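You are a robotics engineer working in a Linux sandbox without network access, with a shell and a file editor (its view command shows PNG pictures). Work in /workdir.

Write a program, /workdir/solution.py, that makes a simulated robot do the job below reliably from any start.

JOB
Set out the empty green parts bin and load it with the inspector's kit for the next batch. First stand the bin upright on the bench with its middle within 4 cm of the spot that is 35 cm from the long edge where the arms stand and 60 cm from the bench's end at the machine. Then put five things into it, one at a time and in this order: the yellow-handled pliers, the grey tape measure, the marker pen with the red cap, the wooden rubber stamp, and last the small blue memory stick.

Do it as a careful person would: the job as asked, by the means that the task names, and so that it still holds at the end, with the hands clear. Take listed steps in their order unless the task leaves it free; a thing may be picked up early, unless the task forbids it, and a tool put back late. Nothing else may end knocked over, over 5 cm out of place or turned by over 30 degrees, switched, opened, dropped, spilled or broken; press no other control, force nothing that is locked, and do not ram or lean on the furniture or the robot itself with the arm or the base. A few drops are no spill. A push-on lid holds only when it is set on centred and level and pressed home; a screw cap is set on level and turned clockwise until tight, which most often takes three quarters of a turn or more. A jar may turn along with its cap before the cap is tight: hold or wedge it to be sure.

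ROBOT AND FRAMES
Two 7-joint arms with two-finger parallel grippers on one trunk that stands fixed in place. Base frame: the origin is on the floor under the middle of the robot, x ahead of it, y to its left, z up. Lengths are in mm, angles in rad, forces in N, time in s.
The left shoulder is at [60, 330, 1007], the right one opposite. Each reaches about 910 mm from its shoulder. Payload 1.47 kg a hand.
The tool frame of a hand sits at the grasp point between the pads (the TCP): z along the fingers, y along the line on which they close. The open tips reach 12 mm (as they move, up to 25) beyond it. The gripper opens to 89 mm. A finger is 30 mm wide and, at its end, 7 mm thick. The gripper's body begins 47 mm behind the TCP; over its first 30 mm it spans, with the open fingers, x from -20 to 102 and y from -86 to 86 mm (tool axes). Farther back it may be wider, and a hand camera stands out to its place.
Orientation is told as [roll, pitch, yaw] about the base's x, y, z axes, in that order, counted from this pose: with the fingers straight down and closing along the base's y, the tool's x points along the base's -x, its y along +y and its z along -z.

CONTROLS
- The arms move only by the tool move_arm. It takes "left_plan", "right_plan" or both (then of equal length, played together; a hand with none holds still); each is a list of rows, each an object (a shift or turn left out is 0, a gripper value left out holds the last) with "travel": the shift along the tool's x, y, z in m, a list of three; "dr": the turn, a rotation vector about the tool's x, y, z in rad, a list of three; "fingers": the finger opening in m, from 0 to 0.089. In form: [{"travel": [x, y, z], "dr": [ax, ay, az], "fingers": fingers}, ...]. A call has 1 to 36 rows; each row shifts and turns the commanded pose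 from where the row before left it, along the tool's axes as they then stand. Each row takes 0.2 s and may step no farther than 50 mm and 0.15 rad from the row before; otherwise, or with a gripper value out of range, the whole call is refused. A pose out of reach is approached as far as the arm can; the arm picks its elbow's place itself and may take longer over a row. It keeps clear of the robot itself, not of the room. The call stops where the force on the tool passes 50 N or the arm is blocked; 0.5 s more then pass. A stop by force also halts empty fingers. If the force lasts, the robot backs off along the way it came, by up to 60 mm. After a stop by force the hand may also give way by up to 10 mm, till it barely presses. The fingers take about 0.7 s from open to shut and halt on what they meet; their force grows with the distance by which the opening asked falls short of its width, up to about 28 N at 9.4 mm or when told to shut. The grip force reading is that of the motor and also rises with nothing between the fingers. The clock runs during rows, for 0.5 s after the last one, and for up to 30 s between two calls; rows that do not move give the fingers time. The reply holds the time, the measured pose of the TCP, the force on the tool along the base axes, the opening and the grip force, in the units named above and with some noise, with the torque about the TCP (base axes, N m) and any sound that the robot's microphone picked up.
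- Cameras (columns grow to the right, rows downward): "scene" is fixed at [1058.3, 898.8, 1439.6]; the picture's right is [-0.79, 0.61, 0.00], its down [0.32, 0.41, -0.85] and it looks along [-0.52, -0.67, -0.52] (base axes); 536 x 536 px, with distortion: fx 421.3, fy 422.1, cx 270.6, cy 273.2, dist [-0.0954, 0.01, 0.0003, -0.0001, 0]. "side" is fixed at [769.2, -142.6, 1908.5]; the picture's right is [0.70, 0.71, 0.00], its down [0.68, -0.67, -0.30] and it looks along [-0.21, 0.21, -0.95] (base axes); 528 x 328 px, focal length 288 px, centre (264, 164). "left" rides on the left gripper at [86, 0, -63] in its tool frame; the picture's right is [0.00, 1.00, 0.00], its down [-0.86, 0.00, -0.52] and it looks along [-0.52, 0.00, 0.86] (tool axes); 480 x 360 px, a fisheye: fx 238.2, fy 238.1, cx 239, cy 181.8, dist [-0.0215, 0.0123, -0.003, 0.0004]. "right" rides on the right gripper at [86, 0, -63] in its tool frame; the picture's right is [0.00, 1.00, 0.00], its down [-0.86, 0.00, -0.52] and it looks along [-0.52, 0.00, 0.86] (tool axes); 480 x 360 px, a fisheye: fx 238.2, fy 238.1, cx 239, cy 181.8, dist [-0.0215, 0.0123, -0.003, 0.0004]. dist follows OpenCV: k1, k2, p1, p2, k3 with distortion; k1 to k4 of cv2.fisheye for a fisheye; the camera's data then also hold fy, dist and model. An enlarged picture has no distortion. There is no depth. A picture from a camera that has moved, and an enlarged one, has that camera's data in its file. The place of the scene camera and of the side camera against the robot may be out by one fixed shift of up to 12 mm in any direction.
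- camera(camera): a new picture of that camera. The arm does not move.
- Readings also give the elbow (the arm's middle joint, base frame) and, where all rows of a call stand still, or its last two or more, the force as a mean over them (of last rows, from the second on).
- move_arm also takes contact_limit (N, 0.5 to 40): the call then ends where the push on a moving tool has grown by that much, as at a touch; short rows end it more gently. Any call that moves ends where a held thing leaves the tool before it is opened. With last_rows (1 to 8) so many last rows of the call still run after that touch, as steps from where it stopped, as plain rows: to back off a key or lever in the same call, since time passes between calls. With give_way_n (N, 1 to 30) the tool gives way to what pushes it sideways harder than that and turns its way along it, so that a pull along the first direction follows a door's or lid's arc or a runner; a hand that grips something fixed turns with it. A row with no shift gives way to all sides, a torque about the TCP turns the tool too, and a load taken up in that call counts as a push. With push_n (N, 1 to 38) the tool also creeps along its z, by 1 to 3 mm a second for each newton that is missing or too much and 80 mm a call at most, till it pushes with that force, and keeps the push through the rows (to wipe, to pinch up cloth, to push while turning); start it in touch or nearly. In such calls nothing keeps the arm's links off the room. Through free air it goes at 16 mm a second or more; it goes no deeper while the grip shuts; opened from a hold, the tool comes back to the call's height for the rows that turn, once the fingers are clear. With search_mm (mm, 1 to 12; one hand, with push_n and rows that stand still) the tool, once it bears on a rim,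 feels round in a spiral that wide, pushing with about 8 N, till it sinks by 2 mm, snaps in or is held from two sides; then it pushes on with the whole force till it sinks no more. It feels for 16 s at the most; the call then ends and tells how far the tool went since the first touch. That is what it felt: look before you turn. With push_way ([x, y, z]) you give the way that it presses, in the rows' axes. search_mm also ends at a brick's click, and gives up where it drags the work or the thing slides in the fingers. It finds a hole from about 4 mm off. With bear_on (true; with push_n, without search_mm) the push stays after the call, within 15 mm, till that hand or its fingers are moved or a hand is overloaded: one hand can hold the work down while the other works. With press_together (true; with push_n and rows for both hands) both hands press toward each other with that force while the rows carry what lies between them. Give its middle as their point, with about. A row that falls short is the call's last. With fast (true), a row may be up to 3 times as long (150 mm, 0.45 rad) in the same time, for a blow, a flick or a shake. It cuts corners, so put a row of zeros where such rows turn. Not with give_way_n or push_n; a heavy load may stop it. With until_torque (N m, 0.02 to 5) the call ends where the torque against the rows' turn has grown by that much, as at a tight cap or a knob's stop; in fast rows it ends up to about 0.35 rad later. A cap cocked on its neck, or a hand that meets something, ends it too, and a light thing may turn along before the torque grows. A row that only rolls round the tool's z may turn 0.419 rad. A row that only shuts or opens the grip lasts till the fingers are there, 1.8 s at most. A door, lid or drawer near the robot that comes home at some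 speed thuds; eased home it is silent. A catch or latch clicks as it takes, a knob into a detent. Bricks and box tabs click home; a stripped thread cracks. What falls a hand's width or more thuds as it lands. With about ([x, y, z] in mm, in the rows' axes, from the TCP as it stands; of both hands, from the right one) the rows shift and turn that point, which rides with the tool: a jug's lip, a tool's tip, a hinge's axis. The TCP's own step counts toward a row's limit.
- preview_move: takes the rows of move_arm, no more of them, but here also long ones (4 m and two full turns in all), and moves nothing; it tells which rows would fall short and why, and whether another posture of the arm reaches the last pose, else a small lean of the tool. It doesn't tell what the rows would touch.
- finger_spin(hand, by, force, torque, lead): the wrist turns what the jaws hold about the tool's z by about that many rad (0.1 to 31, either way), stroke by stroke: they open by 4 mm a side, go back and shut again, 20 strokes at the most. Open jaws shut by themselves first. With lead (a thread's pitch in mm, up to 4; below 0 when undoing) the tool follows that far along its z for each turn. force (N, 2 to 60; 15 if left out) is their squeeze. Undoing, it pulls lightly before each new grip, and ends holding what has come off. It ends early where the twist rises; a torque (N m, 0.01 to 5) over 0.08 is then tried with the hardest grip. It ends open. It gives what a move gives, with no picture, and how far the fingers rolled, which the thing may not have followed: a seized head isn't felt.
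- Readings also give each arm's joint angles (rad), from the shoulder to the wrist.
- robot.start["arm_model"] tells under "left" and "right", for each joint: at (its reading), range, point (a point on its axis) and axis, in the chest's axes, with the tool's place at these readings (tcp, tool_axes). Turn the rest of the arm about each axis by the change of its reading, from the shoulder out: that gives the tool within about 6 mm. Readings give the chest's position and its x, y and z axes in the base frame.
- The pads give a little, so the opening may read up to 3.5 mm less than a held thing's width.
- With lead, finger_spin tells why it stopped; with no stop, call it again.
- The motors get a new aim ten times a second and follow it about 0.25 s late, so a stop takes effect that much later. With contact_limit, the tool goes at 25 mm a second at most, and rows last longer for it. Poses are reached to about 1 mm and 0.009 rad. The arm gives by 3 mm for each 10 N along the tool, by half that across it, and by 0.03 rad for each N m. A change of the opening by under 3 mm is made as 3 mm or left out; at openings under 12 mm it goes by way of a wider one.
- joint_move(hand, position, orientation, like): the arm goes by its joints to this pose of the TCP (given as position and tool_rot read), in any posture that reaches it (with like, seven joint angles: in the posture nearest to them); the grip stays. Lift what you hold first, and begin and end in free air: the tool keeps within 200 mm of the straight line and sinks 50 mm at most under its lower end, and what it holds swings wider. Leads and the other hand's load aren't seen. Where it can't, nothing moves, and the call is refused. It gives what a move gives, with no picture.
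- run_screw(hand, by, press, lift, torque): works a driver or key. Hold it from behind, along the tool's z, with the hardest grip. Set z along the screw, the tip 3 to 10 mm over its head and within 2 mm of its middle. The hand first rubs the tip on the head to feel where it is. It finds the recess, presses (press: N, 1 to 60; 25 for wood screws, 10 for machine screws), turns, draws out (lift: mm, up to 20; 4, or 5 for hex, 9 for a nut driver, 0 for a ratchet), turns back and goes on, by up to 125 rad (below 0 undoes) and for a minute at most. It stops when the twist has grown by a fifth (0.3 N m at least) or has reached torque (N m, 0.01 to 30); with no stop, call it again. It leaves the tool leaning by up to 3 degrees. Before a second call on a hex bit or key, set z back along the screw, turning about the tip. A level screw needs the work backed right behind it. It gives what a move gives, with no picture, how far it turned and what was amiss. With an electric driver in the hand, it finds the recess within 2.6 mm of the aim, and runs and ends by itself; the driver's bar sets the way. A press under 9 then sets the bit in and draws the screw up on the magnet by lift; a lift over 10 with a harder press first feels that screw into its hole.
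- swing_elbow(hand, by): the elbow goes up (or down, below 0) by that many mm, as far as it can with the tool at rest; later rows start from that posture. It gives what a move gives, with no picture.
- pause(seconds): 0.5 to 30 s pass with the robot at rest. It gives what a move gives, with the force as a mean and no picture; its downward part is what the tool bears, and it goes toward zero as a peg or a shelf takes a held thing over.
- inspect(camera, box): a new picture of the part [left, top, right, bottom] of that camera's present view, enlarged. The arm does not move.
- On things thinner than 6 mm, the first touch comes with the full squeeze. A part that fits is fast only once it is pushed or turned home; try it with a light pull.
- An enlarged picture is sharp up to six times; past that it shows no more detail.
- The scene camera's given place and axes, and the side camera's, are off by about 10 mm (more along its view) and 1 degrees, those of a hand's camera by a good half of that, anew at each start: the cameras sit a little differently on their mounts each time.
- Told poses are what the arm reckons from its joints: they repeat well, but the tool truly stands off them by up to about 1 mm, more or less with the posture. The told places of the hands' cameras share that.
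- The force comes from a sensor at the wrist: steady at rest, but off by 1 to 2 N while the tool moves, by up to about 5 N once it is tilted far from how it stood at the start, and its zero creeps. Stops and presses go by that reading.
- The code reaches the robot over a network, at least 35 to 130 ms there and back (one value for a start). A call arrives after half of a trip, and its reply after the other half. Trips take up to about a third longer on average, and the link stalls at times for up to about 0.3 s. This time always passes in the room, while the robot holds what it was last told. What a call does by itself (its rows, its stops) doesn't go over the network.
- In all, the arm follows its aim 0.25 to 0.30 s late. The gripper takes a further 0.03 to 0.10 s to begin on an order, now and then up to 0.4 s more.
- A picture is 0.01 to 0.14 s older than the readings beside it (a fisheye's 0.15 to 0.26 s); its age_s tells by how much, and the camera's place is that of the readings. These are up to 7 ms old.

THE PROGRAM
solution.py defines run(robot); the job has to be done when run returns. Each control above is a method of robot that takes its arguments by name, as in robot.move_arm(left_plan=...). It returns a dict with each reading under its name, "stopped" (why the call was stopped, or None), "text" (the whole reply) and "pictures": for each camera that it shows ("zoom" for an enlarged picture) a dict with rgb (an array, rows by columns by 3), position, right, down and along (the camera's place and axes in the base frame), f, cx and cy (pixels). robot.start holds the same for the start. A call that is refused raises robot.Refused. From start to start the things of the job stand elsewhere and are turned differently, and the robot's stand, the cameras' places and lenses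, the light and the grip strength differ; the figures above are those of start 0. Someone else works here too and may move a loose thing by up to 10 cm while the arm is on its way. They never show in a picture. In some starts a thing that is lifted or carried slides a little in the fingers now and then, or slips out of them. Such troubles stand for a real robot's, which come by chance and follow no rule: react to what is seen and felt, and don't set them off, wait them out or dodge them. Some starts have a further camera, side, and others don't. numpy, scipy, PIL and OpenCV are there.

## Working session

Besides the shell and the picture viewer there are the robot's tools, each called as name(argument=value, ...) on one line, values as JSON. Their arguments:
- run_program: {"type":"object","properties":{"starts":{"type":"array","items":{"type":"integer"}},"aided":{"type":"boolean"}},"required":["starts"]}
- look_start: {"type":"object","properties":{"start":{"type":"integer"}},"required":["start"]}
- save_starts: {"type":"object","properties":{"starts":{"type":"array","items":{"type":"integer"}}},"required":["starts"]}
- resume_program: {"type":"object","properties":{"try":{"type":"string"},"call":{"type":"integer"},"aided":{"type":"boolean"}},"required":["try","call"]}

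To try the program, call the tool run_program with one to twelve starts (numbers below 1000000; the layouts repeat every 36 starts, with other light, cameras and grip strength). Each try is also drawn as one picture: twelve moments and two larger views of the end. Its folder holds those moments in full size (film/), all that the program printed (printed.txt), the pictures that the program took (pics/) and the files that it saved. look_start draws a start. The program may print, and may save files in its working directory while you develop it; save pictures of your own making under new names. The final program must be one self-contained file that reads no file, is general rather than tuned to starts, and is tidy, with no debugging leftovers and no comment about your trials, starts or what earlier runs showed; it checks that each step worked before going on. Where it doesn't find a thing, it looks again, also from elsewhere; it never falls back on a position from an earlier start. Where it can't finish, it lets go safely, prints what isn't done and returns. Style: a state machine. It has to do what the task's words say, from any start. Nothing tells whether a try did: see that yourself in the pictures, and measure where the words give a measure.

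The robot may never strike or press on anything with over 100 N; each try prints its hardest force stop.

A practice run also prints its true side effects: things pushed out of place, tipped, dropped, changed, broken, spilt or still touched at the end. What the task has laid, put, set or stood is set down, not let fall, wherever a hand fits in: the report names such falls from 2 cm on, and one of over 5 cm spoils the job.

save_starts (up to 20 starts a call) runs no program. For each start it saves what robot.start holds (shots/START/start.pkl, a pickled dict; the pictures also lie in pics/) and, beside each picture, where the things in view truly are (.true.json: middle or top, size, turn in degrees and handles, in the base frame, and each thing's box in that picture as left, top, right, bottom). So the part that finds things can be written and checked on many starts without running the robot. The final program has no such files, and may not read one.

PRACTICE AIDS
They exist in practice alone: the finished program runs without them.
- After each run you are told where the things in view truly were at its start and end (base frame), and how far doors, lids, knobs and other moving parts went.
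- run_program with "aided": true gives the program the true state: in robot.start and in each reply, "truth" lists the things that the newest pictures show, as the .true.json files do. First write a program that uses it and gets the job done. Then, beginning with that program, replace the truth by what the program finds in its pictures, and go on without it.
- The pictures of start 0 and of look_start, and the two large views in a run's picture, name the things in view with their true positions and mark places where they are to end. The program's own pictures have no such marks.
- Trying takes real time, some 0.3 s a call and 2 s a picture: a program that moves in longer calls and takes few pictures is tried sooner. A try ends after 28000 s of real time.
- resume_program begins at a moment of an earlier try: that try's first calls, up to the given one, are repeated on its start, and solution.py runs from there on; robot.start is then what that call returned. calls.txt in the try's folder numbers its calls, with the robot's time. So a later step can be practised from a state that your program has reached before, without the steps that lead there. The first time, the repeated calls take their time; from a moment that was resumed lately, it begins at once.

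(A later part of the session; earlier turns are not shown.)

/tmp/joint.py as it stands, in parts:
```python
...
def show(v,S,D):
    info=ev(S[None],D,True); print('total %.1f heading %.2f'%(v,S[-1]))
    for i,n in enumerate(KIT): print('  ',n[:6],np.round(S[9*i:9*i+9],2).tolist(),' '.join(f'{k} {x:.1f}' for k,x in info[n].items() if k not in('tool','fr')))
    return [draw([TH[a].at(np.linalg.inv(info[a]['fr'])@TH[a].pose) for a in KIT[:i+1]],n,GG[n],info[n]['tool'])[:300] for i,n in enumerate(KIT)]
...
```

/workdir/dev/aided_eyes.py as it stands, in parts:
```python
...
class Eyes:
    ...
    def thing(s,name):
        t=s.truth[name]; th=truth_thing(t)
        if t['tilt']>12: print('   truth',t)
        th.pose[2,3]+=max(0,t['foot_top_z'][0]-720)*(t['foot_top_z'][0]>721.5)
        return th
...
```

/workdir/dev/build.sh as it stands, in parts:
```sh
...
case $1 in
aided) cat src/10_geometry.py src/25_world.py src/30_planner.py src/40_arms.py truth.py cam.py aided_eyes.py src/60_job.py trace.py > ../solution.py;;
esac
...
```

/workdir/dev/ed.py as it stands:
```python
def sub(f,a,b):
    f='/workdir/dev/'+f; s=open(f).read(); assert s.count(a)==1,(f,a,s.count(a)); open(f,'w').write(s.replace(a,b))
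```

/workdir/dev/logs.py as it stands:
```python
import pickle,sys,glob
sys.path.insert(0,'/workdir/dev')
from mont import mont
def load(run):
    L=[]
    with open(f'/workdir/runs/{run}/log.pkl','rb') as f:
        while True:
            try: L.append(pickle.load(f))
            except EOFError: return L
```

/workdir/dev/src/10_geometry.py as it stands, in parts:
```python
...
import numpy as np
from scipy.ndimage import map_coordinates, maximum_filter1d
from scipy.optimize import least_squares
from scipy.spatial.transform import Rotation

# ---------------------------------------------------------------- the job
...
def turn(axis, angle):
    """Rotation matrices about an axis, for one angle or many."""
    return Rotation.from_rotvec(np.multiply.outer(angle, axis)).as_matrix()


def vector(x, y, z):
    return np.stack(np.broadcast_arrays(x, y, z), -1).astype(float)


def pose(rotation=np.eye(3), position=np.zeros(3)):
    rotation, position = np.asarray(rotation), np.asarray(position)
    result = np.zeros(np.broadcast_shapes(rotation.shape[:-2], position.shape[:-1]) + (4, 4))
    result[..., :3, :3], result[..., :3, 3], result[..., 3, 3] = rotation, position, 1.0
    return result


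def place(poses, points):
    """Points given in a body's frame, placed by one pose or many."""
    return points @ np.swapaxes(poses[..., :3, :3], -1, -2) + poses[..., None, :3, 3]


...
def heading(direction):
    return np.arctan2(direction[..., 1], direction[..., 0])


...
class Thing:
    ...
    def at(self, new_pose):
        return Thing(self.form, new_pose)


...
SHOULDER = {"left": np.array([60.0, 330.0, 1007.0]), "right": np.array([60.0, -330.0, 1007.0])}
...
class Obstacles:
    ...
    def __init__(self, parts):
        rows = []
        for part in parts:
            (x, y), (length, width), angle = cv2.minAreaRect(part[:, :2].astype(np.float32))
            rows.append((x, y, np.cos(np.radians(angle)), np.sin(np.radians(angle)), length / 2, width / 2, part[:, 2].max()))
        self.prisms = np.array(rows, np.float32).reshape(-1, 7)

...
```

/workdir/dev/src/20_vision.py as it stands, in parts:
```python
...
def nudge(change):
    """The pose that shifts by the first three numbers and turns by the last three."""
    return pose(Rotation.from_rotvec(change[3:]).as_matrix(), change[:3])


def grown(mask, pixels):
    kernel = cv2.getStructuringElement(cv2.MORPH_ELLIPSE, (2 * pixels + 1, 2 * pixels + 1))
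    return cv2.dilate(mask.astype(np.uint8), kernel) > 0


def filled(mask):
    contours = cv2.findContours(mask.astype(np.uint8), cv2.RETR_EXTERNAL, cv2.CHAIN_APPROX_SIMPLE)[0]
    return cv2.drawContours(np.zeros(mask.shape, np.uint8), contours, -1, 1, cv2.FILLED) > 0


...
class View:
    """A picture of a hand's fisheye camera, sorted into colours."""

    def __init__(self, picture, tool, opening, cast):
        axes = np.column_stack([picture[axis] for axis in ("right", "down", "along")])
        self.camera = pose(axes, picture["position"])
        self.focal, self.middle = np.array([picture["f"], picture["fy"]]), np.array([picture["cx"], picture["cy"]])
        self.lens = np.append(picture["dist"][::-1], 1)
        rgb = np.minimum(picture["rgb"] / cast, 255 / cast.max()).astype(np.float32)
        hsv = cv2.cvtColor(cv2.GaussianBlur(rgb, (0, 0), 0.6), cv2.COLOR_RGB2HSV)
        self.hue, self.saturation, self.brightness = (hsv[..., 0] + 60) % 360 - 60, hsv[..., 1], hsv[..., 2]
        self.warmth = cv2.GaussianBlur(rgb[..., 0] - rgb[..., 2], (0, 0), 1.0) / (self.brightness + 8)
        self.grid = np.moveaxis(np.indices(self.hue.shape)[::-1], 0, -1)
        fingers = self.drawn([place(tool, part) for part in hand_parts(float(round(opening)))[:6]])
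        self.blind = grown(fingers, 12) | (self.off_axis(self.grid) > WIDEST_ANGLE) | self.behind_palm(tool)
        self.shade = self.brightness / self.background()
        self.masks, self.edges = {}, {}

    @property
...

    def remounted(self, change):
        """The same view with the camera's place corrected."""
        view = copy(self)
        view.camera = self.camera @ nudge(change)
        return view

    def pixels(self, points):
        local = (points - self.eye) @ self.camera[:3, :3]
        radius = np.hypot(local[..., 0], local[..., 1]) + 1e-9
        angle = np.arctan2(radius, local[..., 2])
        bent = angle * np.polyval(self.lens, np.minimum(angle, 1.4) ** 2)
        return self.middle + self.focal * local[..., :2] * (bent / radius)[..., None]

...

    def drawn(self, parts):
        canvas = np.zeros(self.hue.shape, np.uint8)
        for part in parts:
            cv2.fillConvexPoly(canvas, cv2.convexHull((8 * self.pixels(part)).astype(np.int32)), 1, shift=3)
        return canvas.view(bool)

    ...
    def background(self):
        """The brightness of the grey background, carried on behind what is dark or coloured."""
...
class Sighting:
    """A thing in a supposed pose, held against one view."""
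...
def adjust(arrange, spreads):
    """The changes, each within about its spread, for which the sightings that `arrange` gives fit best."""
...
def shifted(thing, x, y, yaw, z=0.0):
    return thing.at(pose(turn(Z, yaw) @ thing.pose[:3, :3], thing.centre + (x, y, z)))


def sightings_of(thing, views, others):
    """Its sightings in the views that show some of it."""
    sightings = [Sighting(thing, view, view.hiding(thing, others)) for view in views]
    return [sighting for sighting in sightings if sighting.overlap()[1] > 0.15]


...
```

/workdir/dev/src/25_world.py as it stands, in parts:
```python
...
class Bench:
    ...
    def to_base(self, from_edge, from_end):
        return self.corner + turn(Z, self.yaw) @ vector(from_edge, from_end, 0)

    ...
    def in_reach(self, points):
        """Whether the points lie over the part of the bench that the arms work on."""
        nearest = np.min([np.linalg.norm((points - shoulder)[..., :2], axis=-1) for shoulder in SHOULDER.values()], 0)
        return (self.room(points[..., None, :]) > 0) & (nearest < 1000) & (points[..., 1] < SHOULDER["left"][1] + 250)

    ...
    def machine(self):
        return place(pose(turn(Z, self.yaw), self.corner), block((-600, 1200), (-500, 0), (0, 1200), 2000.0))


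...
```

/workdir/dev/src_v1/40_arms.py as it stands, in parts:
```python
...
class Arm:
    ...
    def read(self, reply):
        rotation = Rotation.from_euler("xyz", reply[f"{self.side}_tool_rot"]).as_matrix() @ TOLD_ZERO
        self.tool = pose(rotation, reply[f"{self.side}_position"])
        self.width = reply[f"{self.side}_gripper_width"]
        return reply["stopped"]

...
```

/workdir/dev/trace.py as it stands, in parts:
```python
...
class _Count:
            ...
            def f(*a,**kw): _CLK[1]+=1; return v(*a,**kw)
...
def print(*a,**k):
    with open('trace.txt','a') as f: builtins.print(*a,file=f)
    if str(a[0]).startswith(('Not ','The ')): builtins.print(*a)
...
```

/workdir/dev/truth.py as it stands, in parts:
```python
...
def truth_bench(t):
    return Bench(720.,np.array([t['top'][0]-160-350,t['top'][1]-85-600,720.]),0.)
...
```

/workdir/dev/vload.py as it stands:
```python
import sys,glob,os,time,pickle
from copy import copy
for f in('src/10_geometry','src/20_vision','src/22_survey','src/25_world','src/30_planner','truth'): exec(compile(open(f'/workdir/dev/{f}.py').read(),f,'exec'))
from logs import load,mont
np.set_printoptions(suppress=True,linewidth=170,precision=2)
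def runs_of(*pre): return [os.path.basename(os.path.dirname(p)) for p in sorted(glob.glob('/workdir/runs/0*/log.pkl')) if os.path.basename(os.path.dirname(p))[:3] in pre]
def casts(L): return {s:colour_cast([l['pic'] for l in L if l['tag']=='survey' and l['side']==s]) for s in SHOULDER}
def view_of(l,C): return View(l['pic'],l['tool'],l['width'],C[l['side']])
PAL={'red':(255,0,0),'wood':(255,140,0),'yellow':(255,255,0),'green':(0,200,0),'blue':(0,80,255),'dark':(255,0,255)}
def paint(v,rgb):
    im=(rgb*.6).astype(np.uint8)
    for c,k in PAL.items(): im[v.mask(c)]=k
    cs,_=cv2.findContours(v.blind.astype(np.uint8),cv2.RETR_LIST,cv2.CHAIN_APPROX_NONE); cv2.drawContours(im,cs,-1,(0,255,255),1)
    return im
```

```bash
cd /workdir/dev; grep -H "look.*moved [4-9][0-9]\.\|look.*moved 1[0-9][0-9]\." ../runs/0{07,08,09,10,11}*/trace.txt | cut -c9-140 | head -40; sed -n 1,60p ../runs/011_start38/trace.txt | cut -c1-170
```

```text
008_start14/trace.txt:   look pliers moved 95.3 0.12 [ 607. -106.  728.] tilt 179
008_start14/trace.txt:   look pliers moved 93.1 0.26 [ 525. -150.  728.] tilt 1
008_start14/trace.txt:   look pliers moved 76.8 0.09 [ 501. -223.  728.] tilt 1
008_start14/trace.txt:   look pliers moved 150.2 1.45 [ 383. -316.  728.] tilt 1
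008_start19/trace.txt:   look marker pen moved 41.8 0.70 [ 614. -273.  729.] tilt 18
008_start19/trace.txt:   look memory stick moved 47.6 0.10 [834. 119. 770.] tilt 40
008_start2/trace.txt:   look parts bin moved 95.7 0.00 [706. 382. 782.] tilt 0
008_start2/trace.txt:   look pliers moved 92.1 0.24 [656. -40. 728.] tilt 179
008_start25/trace.txt:   look pliers moved 82.1 0.75 [ 699. -175.  728.] tilt 1
008_start25/trace.txt:   look pliers moved 67.1 0.00 [ 679. -111.  728.] tilt 1
008_start25/trace.txt:   look pliers moved 91.7 0.21 [592. -94. 728.] tilt 179
008_start25/trace.txt:   look pliers moved 65.5 0.14 [574. -31. 728.] tilt 179
008_start25/trace.txt:   look pliers moved 98.9 0.28 [ 604. -206.  728.] tilt 1
008_start3/trace.txt:   look pliers moved 63.1 0.07 [ 625. -242.  728.] tilt 1
008_start3/trace.txt:   look pliers moved 104.6 0.23 [ 712. -300.  728.] tilt 166
008_start3/trace.txt:   look marker pen moved 86.5 1.20 [ 701. -464.  729.] tilt 36
008_start3/trace.txt:   look pliers moved 58.8 0.19 [ 746. -348.  728.] tilt 172
008_start32/trace.txt:   look pliers moved 65.2 0.05 [ 536. -168.  728.] tilt 1
008_start32/trace.txt:   look pliers moved 64.0 0.00 [ 505. -224.  728.] tilt 1
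008_start34/trace.txt:   look parts bin moved 81.0 0.02 [891. 100. 782.] tilt 0
011_start38/trace.txt:   look pliers moved 66.3 1.40 [595. -39. 728.] tilt 1
011_start50/trace.txt:   look marker pen moved 86.6 0.17 [ 597. -265.  729.] tilt 145
011_start61/trace.txt:   look pliers moved 76.9 0.12 [621. -87. 728.] tilt 1
011_start64/trace.txt:   look memory stick moved 53.8 0.33 [782. -67. 724.] tilt 0
[72s #30] survey->PLAN  cpu0.2
[72s #30] plan->APPROACH pliers left w50 final=False cost 3.3 from [653.  44. 728.] to [597.  27. 728.] cpu1.4
   look pliers moved 0.0 0.00 [653.  44. 728.] tilt 1
   stop left [650.9  33.9 738.7] stopped in row 8 (left hand): the force on the tool changed by as much [0.5, 0.0, 1.0]
[91s #41] grasp->CARRY width 53.2 off [0.1 0.3 0.3] cpu0.0
[98s #43] transport->SET_DOWN width 53.2 off [-0.4 -0.2 21.4] cpu0.0
   in hand pliers shift(tool axes) [-0.3 -0.1  0.4] tilt 1 expected 0 yaw -80.0 -80
   stop left [595.5  37.1 745.3] stopped in row 9 (left hand): the force on the tool changed by as much [0.0, -0.1, -1.8]
   let go at [ 0.4 -0.4  0.4] w 53.2
[109s #50] set_down->CHECK  cpu0.0
   look pliers moved 0.4 0.02 [598.  27. 728.] tilt 1
[111s #54] plan->APPROACH memory stick right w18 final=False cost 2.2 from [ 700. -100.  724.] to [ 560. -136.  724.] cpu3.0
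   look memory stick moved 0.0 0.00 [ 700. -100.  724.] tilt 0
   stop right [ 705.7 -100.1  744.3] stopped in row 8 (right hand): the force on the tool changed by as muc [-0.2, 0.2, 0.4]
[138s #68] grasp->CARRY width 18.0 off [-0.4 -0.1 -0.3] cpu0.0
[144s #70] transport->SET_DOWN width 18.0 off [ 0.3  0.3 21.9] cpu0.0
   in hand memory stick shift(tool axes) [ 0.1 -0.1 -0.6] tilt 0 expected 0 yaw -72.0 -72
   stop right [ 558.2 -131.2  747.1] stopped in row 8 (right hand): the force on the tool changed by as muc [0.0, 0.4, 0.8]
   let go at [ 0.2 -0.3 -0.2] w 18.0
[155s #77] set_down->CHECK  cpu0.0
   look memory stick moved 0.6 0.01 [ 560. -136.  724.] tilt 0
[157s #81] plan->APPROACH parts bin left w3.0 final=True cost 3.6 from [788. 332. 782.] to [815.  38. 782.] cpu0.3
   look parts bin moved 0.0 0.00 [788. 332. 782.] tilt 0
[186s #94] grasp->CARRY width 3.2 off [0.8 0.1 0.8] cpu0.0
   stop left [744.  324.  899.6] stopped in row 5 (left hand): the held thing left the tool; the comman [1.1, -0.8, 2.1]
   NOT ARRIVED [802. -44. 861.] [374.21   1.73] [-0.016, 0.935, -0.41, 1.026, 1.075, 1.501, -1.864] clock: 188.5
left_position: [744.0, 324.0, 899.6]
left_tool_rot: [0.11, 0.75, 1.859]
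left_ft_force: [1.1, -0.8, 2.1]
left_torque: [0.31, 0.15, -0.1]
left_gripper_width: 0.0
left_grip_force: 18.9
left_
The parts bin slipped out of the fingers.
[193s #97] transport->CHECK width 0.0 off [-58.7 367.5 160.9] cpu0.0
   look parts bin moved 7.3 0.02 [795. 330. 782.] tilt 0
[196s #101] plan->APPROACH parts bin left w3.0 final=False cost 0.2 from [795. 330. 782.] to [793. 327. 782.] cpu1.4
   look parts bin moved 0.0 0.00 [795. 330. 782.] tilt 0
[212s #112] grasp->CARRY width 2.7 off [-0.  -0.7  0.6] cpu0.0
[218s #115] transport->SET_DOWN width 2.7 off [-0.1  1.4 21.4] cpu0.0
   in hand parts bin shift(tool axes) [-1.5  0.6  2.2] tilt 2 expected 0 yaw -113.0 -23
   stop left [765.  259.6 837.6] stopped in row 10 (left hand): the force on the tool changed by as muc [-0.4, 0.2, -0.3]
   let go at [ 0.2 -1.3 -0. ] w 2.7
[230s #122] set_down->CHECK  cpu0.0
   look parts bin moved 1.4 0.00 [793. 327. 782.] tilt 0
[232s #126] plan->APPROACH parts bin left w3.0 final=True cost 0.2 from [793. 327. 782.] to [815.  38. 782.] cpu0.3
   look parts bin moved 0.0 0.00 [793. 327. 782.] tilt 0
[249s #138] grasp->CARRY width 3.2 off [ 0.1 -0.1  0.1] cpu0.0
[254s #141] transport->SET_DOWN width 3.2 off [ 0.3 -1.4 21.8] cpu0.0
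   in hand parts bin shift(tool axes) [-4.1 -0.9  8.7] tilt 2 expected 0 yaw -70.0 20
   stop left [786.8 103.2 848.1] stopped in row 6 (left hand): the force on the tool changed by as much [0.2, 1.3, -1.1]
   let go at [ 0.5 -0.2  7.2] w 2.7
[265s #148] set_down->CHECK  cpu0.0
   look parts bin moved 1.1 0.01 [815.  37. 782.] tilt 0
[268s #152] plan->APPROACH pliers right w50 final=True cost 2.9 from [598.  27. 728.] to [830.  48. 744.] cpu0.1
   look pliers moved 0.0 0.00 [598.  27. 728.] tilt 1
   stop right [597.4  28.9 757. ] stopped in row 3 (right hand): the force on the tool changed by as muc [-1.5, -0.1, 1.7]
[291s #162] grasp->CHECK width 72.1 off [  0.4  -0.4 108.3] cpu0.0
   look pliers moved 66.3 1.40 [595. -39. 728.] tilt 1
[293s #166] plan->APPROACH pliers right w50 final=False cost 4.4 from [595. -39. 728.] to [ 557. -316.  728.] cpu1.5grep: ../runs/007*/trace.txt: No such file or directory
```

```bash
cd /workdir/dev; python - <<'E'
from ed import sub
sub('src/20_vision.py',"""        self.shade = self.brightness / self.background()
""","""        self.shade = self.brightness / self.background()
        self.logs = np.log(cv2.GaussianBlur(rgb, (0, 0), 0.6) + 8)
""")
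sub('src/20_vision.py',"""    def drawn(self, parts):""","""    def at(self, image, points):
        \"\"\"What an image of this view holds for a grid of points; NaN where they aren't in sight.\"\"\"
        image = np.where(self.blind, np.nan, image).astype(np.float32)
        return cv2.remap(image, self.pixels(points).astype(np.float32), None, cv2.INTER_LINEAR, borderValue=np.nan)

    def drawn(self, parts):""")
E
cat > vedge.py <<'E'
exec(open('vload.py').read())
import warnings; warnings.simplefilter('ignore')
from scipy.stats import theilslopes
def bench_height(views):
    heights = np.arange(600.0, 860.0, 5.0)
    greys = [view.logs.mean(-1) for view in views]
    details = [np.clip(cv2.GaussianBlur(grey, (0, 0), 1.5) - cv2.GaussianBlur(grey, (0, 0), 6), -0.2, 0.2) for grey in greys]
    def accord(height):
        grid = vector(np.arange(400, 950, 7)[:, None], np.arange(-600, 400, 7), height)
        seen = np.nan_to_num([view.at(detail, grid) for view, detail in zip(views, details)])
        return (seen.sum(0) ** 2).sum() / (seen ** 2).sum()
    a=np.array([accord(h) for h in heights]); return heights[a.argmax()],a
for r in sys.argv[1:]:
    L=load(r); C=casts(L); S=[l for l in L if l['tag']=='survey']; V=[view_of(l,C) for l in S]; b=truth_bench(S[-1]['truth']['robot bench'])
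    t0=time.time(); h,a=bench_height(V); t1=time.time()
    M,top=pickle.load(open(f'/tmp/cal_{r}.pkl','rb')); V=[v.remounted(M[l['side']]) for v,l in zip(V,S)]
    xs,ys=np.arange(300,750,2.),np.arange(-450,450,10.)
    P=vector(xs[:,None],ys,top)
    G=np.array([v.at(v.logs.mean(-1),P) for v in V]); st=np.nanmedian(G[:,4:]-G[:,:-4],0)
    e=xs[2:-2][np.nan_to_num(st).argmax(0)]; sl,ic=theilslopes(e,ys,method='joint')[:2]
    yaw=-np.arctan(sl)
    ys2=np.arange(-200,-900,-2.); P=vector(np.arange(30,450,8.)[:,None],ys2,0)@turn(Z,yaw).T+(ic,0,top)
    prof=[]
    for v in V:
        F=[np.array(v.at(im,P)) for im in (v.logs.mean(-1),v.logs@np.array([-.5,1,-.5],np.float32))]
        s=[np.where(np.isfinite(f[:,6:]-f[:,:-6]).sum(0)>15,np.nanmedian(f[:,6:]-f[:,:-6],0),np.nan) for f in F]
        prof.append(s)
    prof=np.array(prof); yy=ys2[3:-3]
    B=np.nanmedian(np.abs(prof[:,0]),0); Cc=np.nanmedian(prof[:,1],0); i=np.abs(yy-b.corner[1]).argmin()
    ins=yy>b.corner[1]+15
    print(r[-7:],h,'%.2f %.2f'%(a.max(),np.median(a)),'%.1fs'%(t1-t0),'edge %.1f yaw %.4f'%(ic-b.corner[0],yaw),'B',B[i-4:i+5:2].round(2),'max in %.3f'%np.nanmax(B[ins]),'C',Cc[i-4:i+5:2].round(3)*100,'max in %.1f out %.1f'%(100*np.nanmax(np.abs(Cc[ins])),100*np.nanmax(Cc[yy<b.corner[1]-15])),flush=True)
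E
export OMP_NUM_THREADS=1; ls /tmp/cal_* | wc -l; R=($(python -c "
exec(open('vload.py').read()); print(*runs_of('007','008','011'))")); python vedge.py ${R[@]:0:11} > /tmp/e1 & python vedge.py ${R[@]:11} > /tmp/e2; wait; cat /tmp/e1 /tmp/e2
```

```text
21
_start0 725.0 2.36 1.26 0.3s edge 0.0 yaw -0.0000 B [0.09 0.1  0.07 0.05 0.03] max in 0.017 C [1.  1.8 2.1 1.5 0.6] max in 0.2 out 0.7
_start1 740.0 2.48 1.46 0.3s edge 2.0 yaw -0.0000 B [0.03 0.06 0.07 0.06 0.04] max in 0.019 C [1.4 1.6 1.4 1.  0.6] max in 0.3 out 0.2
start14 725.0 2.78 1.33 0.3s edge 2.0 yaw -0.0032 B [0.09 0.33 0.36 0.12 0.13] max in 0.019 C [0.8 1.8 2.5 1.9 0.8] max in 0.3 out 0.9
start19 725.0 2.30 1.43 0.3s edge 2.0 yaw -0.0000 B [0.25 0.3  0.21 0.08 0.04] max in 0.021 C [1.8 2.  1.7 1.  0.4] max in 0.4 out 0.7
_start2 715.0 1.84 1.30 0.3s edge 0.0 yaw -0.0000 B [0.06 0.15 0.26 0.26 0.09] max in 0.018 C [0.6 1.1 1.5 1.5 1.2] max in 0.2 out 0.8
start21 730.0 2.49 1.22 0.3s edge 0.0 yaw -0.0000 B [0.04 0.07 0.1  0.08 0.04] max in 0.019 C [1.1 1.7 1.9 1.5 0.8] max in 0.2 out 0.3
start25 730.0 2.33 1.36 0.3s edge 0.0 yaw -0.0000 B [0.11 0.25 0.28 0.17 0.06] max in 0.023 C [0.7 1.3 1.7 1.7 1.1] max in 0.4 out 0.6
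start27 725.0 2.75 1.26 0.3s edge 0.0 yaw -0.0000 B [0.17 0.23 0.16 0.04 0.04] max in 0.018 C [1.2 2.1 1.9 1.2 0.2] max in 0.5 out 0.9
start28 720.0 2.56 1.33 0.3s edge -0.0 yaw -0.0039 B [0.1  0.25 0.23 0.09 0.09] max in 0.021 C [1.  2.1 2.2 1.5 0.7] max in 0.2 out 0.6
_start3 740.0 2.45 1.26 0.3s edge 0.9 yaw -0.0047 B [0.04 0.06 0.07 0.06 0.03] max in 0.016 C [1.2 1.5 1.4 1.  0.6] max in 0.3 out 0.1
start32 720.0 2.41 1.25 0.3s edge 0.6 yaw -0.0036 B [0.02 0.08 0.09 0.08 0.04] max in 0.018 C [0.8 1.5 2.1 1.8 0.8] max in 0.1 out 1.2
start34 730.0 2.91 1.37 0.3s edge -2.0 yaw -0.0000 B [0.08 0.2  0.25 0.16 0.11] max in 0.022 C [0.9 1.4 1.9 1.7 1.2] max in 0.4 out 1.0
_start8 730.0 1.78 1.33 0.3s edge 2.0 yaw -0.0000 B [0.16 0.35 0.29 0.04 0.25] max in 0.021 C [1.  2.  2.3 1.7 0.6] max in 0.1 out 0.6
start38 730.0 2.60 1.26 0.3s edge 0.6 yaw -0.0033 B [0.06 0.2  0.26 0.1  0.06] max in 0.019 C [0.8 1.3 2.1 2.  1.2] max in 0.2 out 0.5
start44 735.0 1.63 1.34 0.3s edge 0.0 yaw -0.0000 B [0.13 0.23 0.26 0.17 0.17] max in 0.020 C [0.8 1.5 1.8 1.8 0.9] max in 0.2 out 1.1
start50 730.0 2.18 1.26 0.3s edge 1.8 yaw -0.0075 B [0.21 0.25 0.17 0.1  0.04] max in 0.018 C [1.7 1.9 2.2 1.  0.1] max in 0.1 out 0.5
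start55 730.0 2.68 1.44 0.3s edge 0.0 yaw -0.0000 B [0.08 0.2  0.33 0.16 0.14] max in 0.026 C [1.  1.2 1.9 1.6 1.3] max in 0.5 out 0.8
start57 730.0 2.59 1.36 0.3s edge 0.0 yaw -0.0000 B [0.05 0.06 0.08 0.09 0.05] max in 0.019 C [1.  1.5 2.5 1.9 0.9] max in 0.2 out 0.5
start61 730.0 1.97 1.22 0.3s edge 0.9 yaw -0.0035 B [0.18 0.2  0.1  0.09 0.07] max in 0.021 C [1.2 1.8 1.4 1.1 0.6] max in 0.2 out 0.6
start64 725.0 2.26 1.32 0.3s edge 0.0 yaw -0.0000 B [0.11 0.27 0.32 0.13 0.17] max in 0.022 C [0.7 1.8 2.2 2.  1.1] max in 0.2 out 0.7
start70 730.0 2.75 1.37 0.4s edge 0.0 yaw -0.0000 B [0.18 0.3  0.26 0.07 0.04] max in 0.020 C [1.2 2.1 2.1 1.3 0.5] max in 0.2 out 0.5
```

```bash
cd /workdir/dev; cat > src/22_survey.py <<'E'
# ---------------------------------------------------------------- measuring the bench

MOUNT_SPREAD = (5.0, 5.0, 5.0, 0.01, 0.01, 0.01)  # how far a hand's camera may sit from its told place
GREENNESS = np.array([-0.5, 1.0, -0.5], np.float32)


def median(values, axis=0):
    """The median of the values that are known; NaN where none is."""
    return np.ma.median(np.ma.masked_invalid(values), axis).filled(np.nan)


def bench_height(views):
    """The height of the level plane on which the views show the same detail."""
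    greys = [view.logs.mean(-1) for view in views]
    details = [np.clip(cv2.GaussianBlur(grey, (0, 0), 1.5) - cv2.GaussianBlur(grey, (0, 0), 6), -0.2, 0.2)
               for grey in greys]

    def accord(height):
        grid = vector(np.arange(400, 950, 7)[:, None], np.arange(-600, 400, 7), height)
        seen = np.nan_to_num([view.at(detail, grid) for view, detail in zip(views, details)])
        return (seen.sum(0) ** 2).sum() / (seen ** 2).sum()

    return max(np.arange(600.0, 860.0, 5.0), key=accord)


def bench_at(views, top):
    """The bench with a top of this height, or None if its edges don't show.

    Its long edge is a step from the dark floor to the bright top; its end is one to the greenish machine.
    """
    xs, ys = np.arange(250.0, 750.0, 2.0), np.arange(-450.0, 450.0, 10.0)
    seen = np.array([view.at(view.logs.mean(-1), vector(xs[:, None], ys, top)) for view in views])
    steps = np.nan_to_num(median(seen[:, 4:] - seen[:, :-4]))
    edge = xs[2:-2][steps.argmax(0)]
    slope, offset = theilslopes(edge, ys, method="joint")[:2]
    on_edge = np.abs(edge - offset - slope * ys) < 6
    if on_edge.mean() < 0.5:
        return None
    slope, offset = np.polyfit(ys[on_edge], edge[on_edge], 1)
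    frame = pose(turn(Z, -np.arctan(slope)), (offset, 0, top))
    ys = np.arange(-200.0, -900.0, -2.0)
    grid = place(frame, vector(np.arange(30, 450, 8)[:, None], ys, 0))

    def step_along(feature):
        seen = np.array([view.at(feature(view.logs), grid) for view in views])
        return median(seen[..., 6:] - seen[..., :-6], 1)

    greener, other_shade = median(step_along(lambda logs: logs @ GREENNESS)), median(np.abs(step_along(lambda logs: logs.mean(-1))))
    strength = gaussian_filter1d(np.nan_to_num(greener * np.sqrt(other_shade.clip(0, 0.1))), 2)
    if strength.max() < 0.001:
        return None
    return Bench(top, place(frame, vector([0], ys[3:-3][strength.argmax()], 0))[0], heading(frame[:3, 0]))


def calibrate(views, things):
    """Corrections of each hand's camera and of the bench's height, with which all views agree on the things."""
    sightings = [(index, sighting) for index, thing in enumerate(things)
                 for sighting in sightings_of(thing, views, things[:index] + things[index + 1:])]

    def mounts(changes):
        return dict(zip(SHOULDER, changes[1:13].reshape(2, 6)))

    def arrange(changes):
        moved = [shifted(thing, *change, changes[0]) for thing, change in zip(things, changes[13:].reshape(-1, 3))]
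        remounted = {view: view.remounted(mounts(changes)) for view in views}
        return [Sighting(moved[index], remounted[sighting.view], sighting.hidden) for index, sighting in sightings]

    changes = adjust(arrange, (20.0,) + 2 * MOUNT_SPREAD + len(things) * (25.0, 25.0, 0.4))
    return mounts(changes), changes[0]


def clutter(views, bench, things):
    """Outlines, tile by tile, of what else stands on the bench: where all views show something other than its grey."""
    cells = bench.to_base(np.arange(20, 700, 10)[:, None], np.arange(20, 1300, 10))
    heights = np.arange(10, 170, 15)
    shown = []
    for view in views:
        known = grown(view.drawn([part for thing in things for part in thing.parts]), 4)
        other = np.where(known, np.nan, grown((view.shade < 0.5) | (view.saturation > 0.25), 1))
        shown.append([view.at(other, cells + height * Z) for height in heights])
    seen, taken = np.isfinite(shown).sum(0), np.nansum(shown, 0)
    standing = np.cumprod((seen >= 3) & (taken > 0.8 * seen), 0).sum(0) * bench.in_reach(cells)
    tops = (cells + heights[standing - 1, None] * Z)[standing > 1]
    tiles = np.unique(tops[:, :2] // 50, axis=0, return_inverse=True)[1]
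    return [np.vstack([tops[tiles == tile] + (x, y, 0) for x, y in product((-8, 8), repeat=2)]) for tile in set(tiles)]
E
python - <<'E'
from ed import sub
sub('src/10_geometry.py',"""from scipy.ndimage import map_coordinates, maximum_filter1d
from scipy.optimize import least_squares
from scipy.spatial.transform import Rotation
""","""from scipy.ndimage import gaussian_filter1d, map_coordinates
from scipy.spatial.transform import Rotation
from scipy.stats import theilslopes
""")
sub('src/20_vision.py',"""    def __init__(self, picture, tool, opening, cast):
        axes = np.column_stack([picture[axis] for axis in ("right", "down", "along")])
        self.camera = pose(axes, picture["position"])
""","""    def __init__(self, side, picture, tool, opening, cast):
        axes = np.column_stack([picture[axis] for axis in ("right", "down", "along")])
        self.side = side
        self.camera = self.told_camera = pose(axes, picture["position"])
""")
sub('src/20_vision.py',"""    def remounted(self, change):
        \"\"\"The same view with the camera's place corrected.\"\"\"
        view = copy(self)
        view.camera = self.camera @ nudge(change)
""","""    def remounted(self, mounts):
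        \"\"\"The same view with the camera's told place corrected.\"\"\"
        view = copy(self)
        view.camera = self.told_camera @ nudge(mounts[self.side])
""")
sub('vload.py',"View(l['pic']","View(l['side'],l['pic']")
sub('vload.py',"'src/22_survey','src/25_world'","'src/25_world','src/22_survey'")
E
grep -n "class Bench" -A12 src/25_world.py | head -20
```

```text
9:class Bench:
10-    top: float
11-    corner: np.ndarray  # where the arms' edge meets the machine's end
12-    yaw: float
13-
14-    def to_base(self, from_edge, from_end):
15-        return self.corner + turn(Z, self.yaw) @ vector(from_edge, from_end, 0)
16-
17-    @property
18-    def spot(self):
19-        return self.to_base(SPOT_FROM_EDGE, SPOT_FROM_END)
20-
21-    @property
```

```bash
cd /workdir/dev; for d in ../runs/011*; do echo $d $(grep -h "let go at\|in hand" $d/trace.txt | sed -e 's/.*in hand \([a-z ]*\) shift(tool axes) \(\[[^]]*\]\).*/| \1 \2/' -e 's/.*let go at \(\[[^]]*\]\).*/->\1/' | tr -s ' ' | tr '\n' ' '); done | cut -c1-700; grep -h "grasp->CHECK" -B2 ../runs/011*/trace.txt | cut -c1-170
```

```text
../runs/011_start38 | pliers [-0.3 -0.1 0.4] ->[ 0.4 -0.4 0.4] | memory stick [ 0.1 -0.1 -0.6] ->[ 0.2 -0.3 -0.2] | parts bin [-1.5 0.6 2.2] ->[ 0.2 -1.3 -0. ] | parts bin [-4.1 -0.9 8.7] ->[ 0.5 -0.2 7.2]
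../runs/011_start44 | memory stick [ 0.4 -0.5 -0.5] ->[ 0.2 0.4 -0.9] Not finished: the arm was stopped with the parts bin in hand.
../runs/011_start50 | memory stick [ 0.6 -0.7 -1.5] ->[ 0.2 0.1 -1.8] | parts bin [-2.6 -0.4 3.7] ->[ 0.9 -0.2 2.3] | pliers [0. 0.8 1.2] ->[ 0.8 -0.2 1.3] | pliers [ 1. 0.1 -0.4] ->[ 0.4 -0.5 -2.5] | tape measure [-0.3 0.6 0.2] ->[0.4 0.2 0.7] | tape measure [ 0.7 0. -0.2] ->[ 0.1 -0.2 0.2] | marker pen [-0.1 1.2 0. ] ->[-0.1 -0.4 0. ] | rubber stamp [-1.5 0.4 -0.1] ->[ 0.1 -0. 1.2] | memory stick [ 0.8 0.2 -0.8] ->[-0.5 -0.2 -2.1]
../runs/011_start55 | parts bin [0.3 0.1 2.7] ->[ 0.8 -0.7 0. ] | parts bin [-2.3 -0.3 2.1] ->[ 0.2 -0.8 0.5] | pliers [ 0.6 0.5 -1. ] ->[ 0.1 0.1 -1.3] | tape measure [ 0.2 -0.7 1.3] ->[ 0.4 -0.3 1.2] | tape measure [ 0.5 -0.3 0.3] ->[ 0.5 -0.3 1. ] | marker pen [-0.6 -1.2 0.3] ->[0.3 0.4 0.3] | marker pen [-0.4 0.6 -0.5] ->[ 0.4 -0.1 0.8] | rubber stamp [0.7 0.4 0.2] ->[0.3 0.5 1. ] | memory stick [ 0.2 0. -0. ] ->[ 0. 0.3 -0.1] | memory stick [-0.7 -0.3 0.3] ->[ 1.2 -1.1 -12. ]
../runs/011_start57 | parts bin [-1.1 -0.3 2.2] ->[ 0.6 -0.4 0. ] | parts bin [0.6 0.4 2.7] ->[ 0.6 -0.4 -0.1] | pliers [ 0.8 -0. 0. ] ->[0.2 0. 1. ] | tape measure [-1.5 0. 0.5] ->[ 0.1 -0.2 0.4] | tape measure [-0.4 -0.4 0.3] ->[ 0.7 -0.7 1.6] | marker pen [-0.1 1. -1.2] ->[0.6 0.3 1. ] | rubber stamp [-0.4 0.6 0.4] ->[0.8 0.2 1.2] | memory stick [-0.9 0.3 -0.6] ->[-0.1 -0.1 -0.6] | memory stick [ 0. 0.2 -0.6] ->[ 0.8 -0. -0. ] | memory stick [-0.3 -0.3 -0.2] ->[0.1 0.1 0.3]
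../runs/011_start61 | pliers [-0.7 0.4 0.5] ->[0.2 0.2 0.3] | parts bin [-8.2 1.3 22.4] ->[ 1.2 0.8 23.4] | pliers [ 0.2 -0. -0.9] ->[ 0. 0.5 -1.2] | tape measure [-10.4 0.2 19.4] ->[-0.3 -0.1 21.5] | tape measure [ 0.3 -0.8 1.2] ->[0.1 0.4 1.5] | marker pen [0. 1.3 1.3] ->[-0.4 -0.9 3.3] | rubber stamp [-0.5 0.2 -0.3] ->[-0.7 -0.1 0.9] | memory stick [ 0.3 0.9 -1. ] ->[ 0.2 -0.7 -1.1] | memory stick [ 2. 0. -0.5] ->[ 0.4 -1.3 -7.9]
../runs/011_start64 | memory stick [0.9 0.8 0. ] ->[-0.2 0. -0.5] | parts bin [1.1 0.7 3.1] ->[ 1.1 -0.5 0.5] | parts bin [-1.4 -0.6 2.1] ->[-0.3 -0.3 0.3] | pliers [ 0.5 -0.3 -0.1] ->[ 0.3 -0.2 0.6] | pliers [-1.9 -0.5 -1.9] ->[ 0.5 0.6 -1.6] | tape measure [-9.6 -1.3 23.5] ->[ 0.4 -0.7 25.6] | tape measure [-1.9 -0. -0.1] ->[ 0.7 -0.4 1.8] | marker pen [ 0.8 -0.6 0.7] ->[ 0.1 -0.1 3.3] | rubber stamp [-1.3 -0.8 0.4] ->[-0.1 0.3 1.8] | memory stick [-0.1 -0.4 -1.2] ->[ 0.1 0.1 -5.3]
../runs/011_start70 | parts bin [-1.7 1. 4.7] ->[-0.8 0.2 0.7] | parts bin [-0.3 -0.2 2.7] ->[0.5 0. 0.6] | pliers [ 0.1 0.4 -0.5] ->[-0.2 -0.5 -0.4] | tape measure [-0.9 -0.7 1.1] ->[ 0.5 -0.3 1.5] | tape measure [0.1 0.2 0.4] ->[-0.1 -0.4 0.6] | marker pen [ 0.1 -0.5 -0.2] ->[-0.1 0. 1.6] | rubber stamp [-0.7 -0.1 0.6] ->[0.1 0.3 1.5] | memory stick [ 0.8 -0.3 0.1] ->[ 0.5 -0.6 -1.8]
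   look pliers moved 0.0 0.00 [598.  27. 728.] tilt 1
   stop right [597.4  28.9 757. ] stopped in row 3 (right hand): the force on the tool changed by as muc [-1.5, -0.1, 1.7]
[291s #162] grasp->CHECK width 72.1 off [  0.4  -0.4 108.3] cpu0.0
--
   look pliers moved 0.0 0.00 [595. -39. 728.] tilt 1
   stop right [585.3 -38.8 752.4] stopped in row 3 (right hand): the force on the tool changed by as muc [-0.1, 0.0, 0.8]
[312s #175] grasp->CHECK width 72.1 off [ -0.4   0.  108.1] cpu0.0
--
   look pliers moved 0.0 0.00 [595. -39. 728.] tilt 1
   stop right [585.7 -39.  752.5] stopped in row 5 (right hand): the force on the tool changed by as muc [-0.8, -1.5, 1.0]
[334s #190] grasp->CHECK width 72.1 off [ -0.1   0.4 103. ] cpu0.0
--
   look pliers moved 0.0 0.00 [595. -39. 728.] tilt 1
   stop left [584.1 -39.7 751.8] stopped in row 3 (left hand): the force on the tool changed by as much [-1.1, 0.5, 0.6]
[368s #206] grasp->CHECK width 72.1 off [  0.8   0.  106.5] cpu0.0
--
   look pliers moved 0.0 0.00 [595. -39. 728.] tilt 1
   stop right [589.8 -38.7 757. ] stopped in row 3 (right hand): the force on the tool changed by as muc [-0.5, 0.1, 1.4]
[408s #222] grasp->CHECK width 72.1 off [ -0.4  -0.1 107.6] cpu0.0
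--
   look pliers moved 0.0 0.00 [595. -39. 728.] tilt 1
   stop left [580.2 -39.3 749.1] stopped in row 7 (left hand): the force on the tool changed by as much [-0.2, 1.3, -0.7]
[450s #240] grasp->CHECK width 72.1 off [-0.5  0.9 99.9] cpu0.0
--
   look pliers moved 0.0 0.00 [595. -39. 728.] tilt 1
   stop left [573.3 -39.  747.5] stopped in row 5 (left hand): the force on the tool changed by as much [-0.2, 0.9, 0.3]
[476s #254] grasp->CHECK width 72.1 off [-0.2  0.2 99.8] cpu0.0
--
   look pliers moved 0.0 0.00 [595. -39. 728.] tilt 1
   stop left [579.2 -38.5 752. ] stopped in row 4 (left hand): the force on the tool changed by as much [1.0, 2.3, -1.5]
[496s #268] grasp->CHECK width 72.1 off [ -0.5  -0.1 104.9] cpu0.0
--
   look marker pen moved 0.0 0.00 [ 653. -199.  729.] tilt 0
   stop right [ 630.6 -182.7  747.9] stopped in row 9 (right hand): the force on the tool changed by as muc [0.6, -0.1, 0.5]
[345s #204] grasp->CHECK width 38.9 off [ 0.3 -0.3 98.9] cpu0.0
--
   look pliers moved 0.0 0.00 [609. -11. 728.] tilt 1
   stop right [619.9 -11.4 739.1] stopped in row 8 (right hand): the force on the tool changed by as muc [-0.3, -0.5, 0.6]
[108s #48] grasp->CHECK width 72.0 off [ -0.6  -0.5 100. ] cpu0.0
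--
   look memory stick moved 0.0 0.00 [ 746. -107.  724.] tilt 0
   stop right [ 750.2 -108.9  745.1] stopped in row 9 (right hand): the force on the tool changed by as muc [-0.1, 0.0, 0.1]
[102s #45] grasp->CHECK width 40.0 off [-0.9  0.1 99.7] cpu0.0
```

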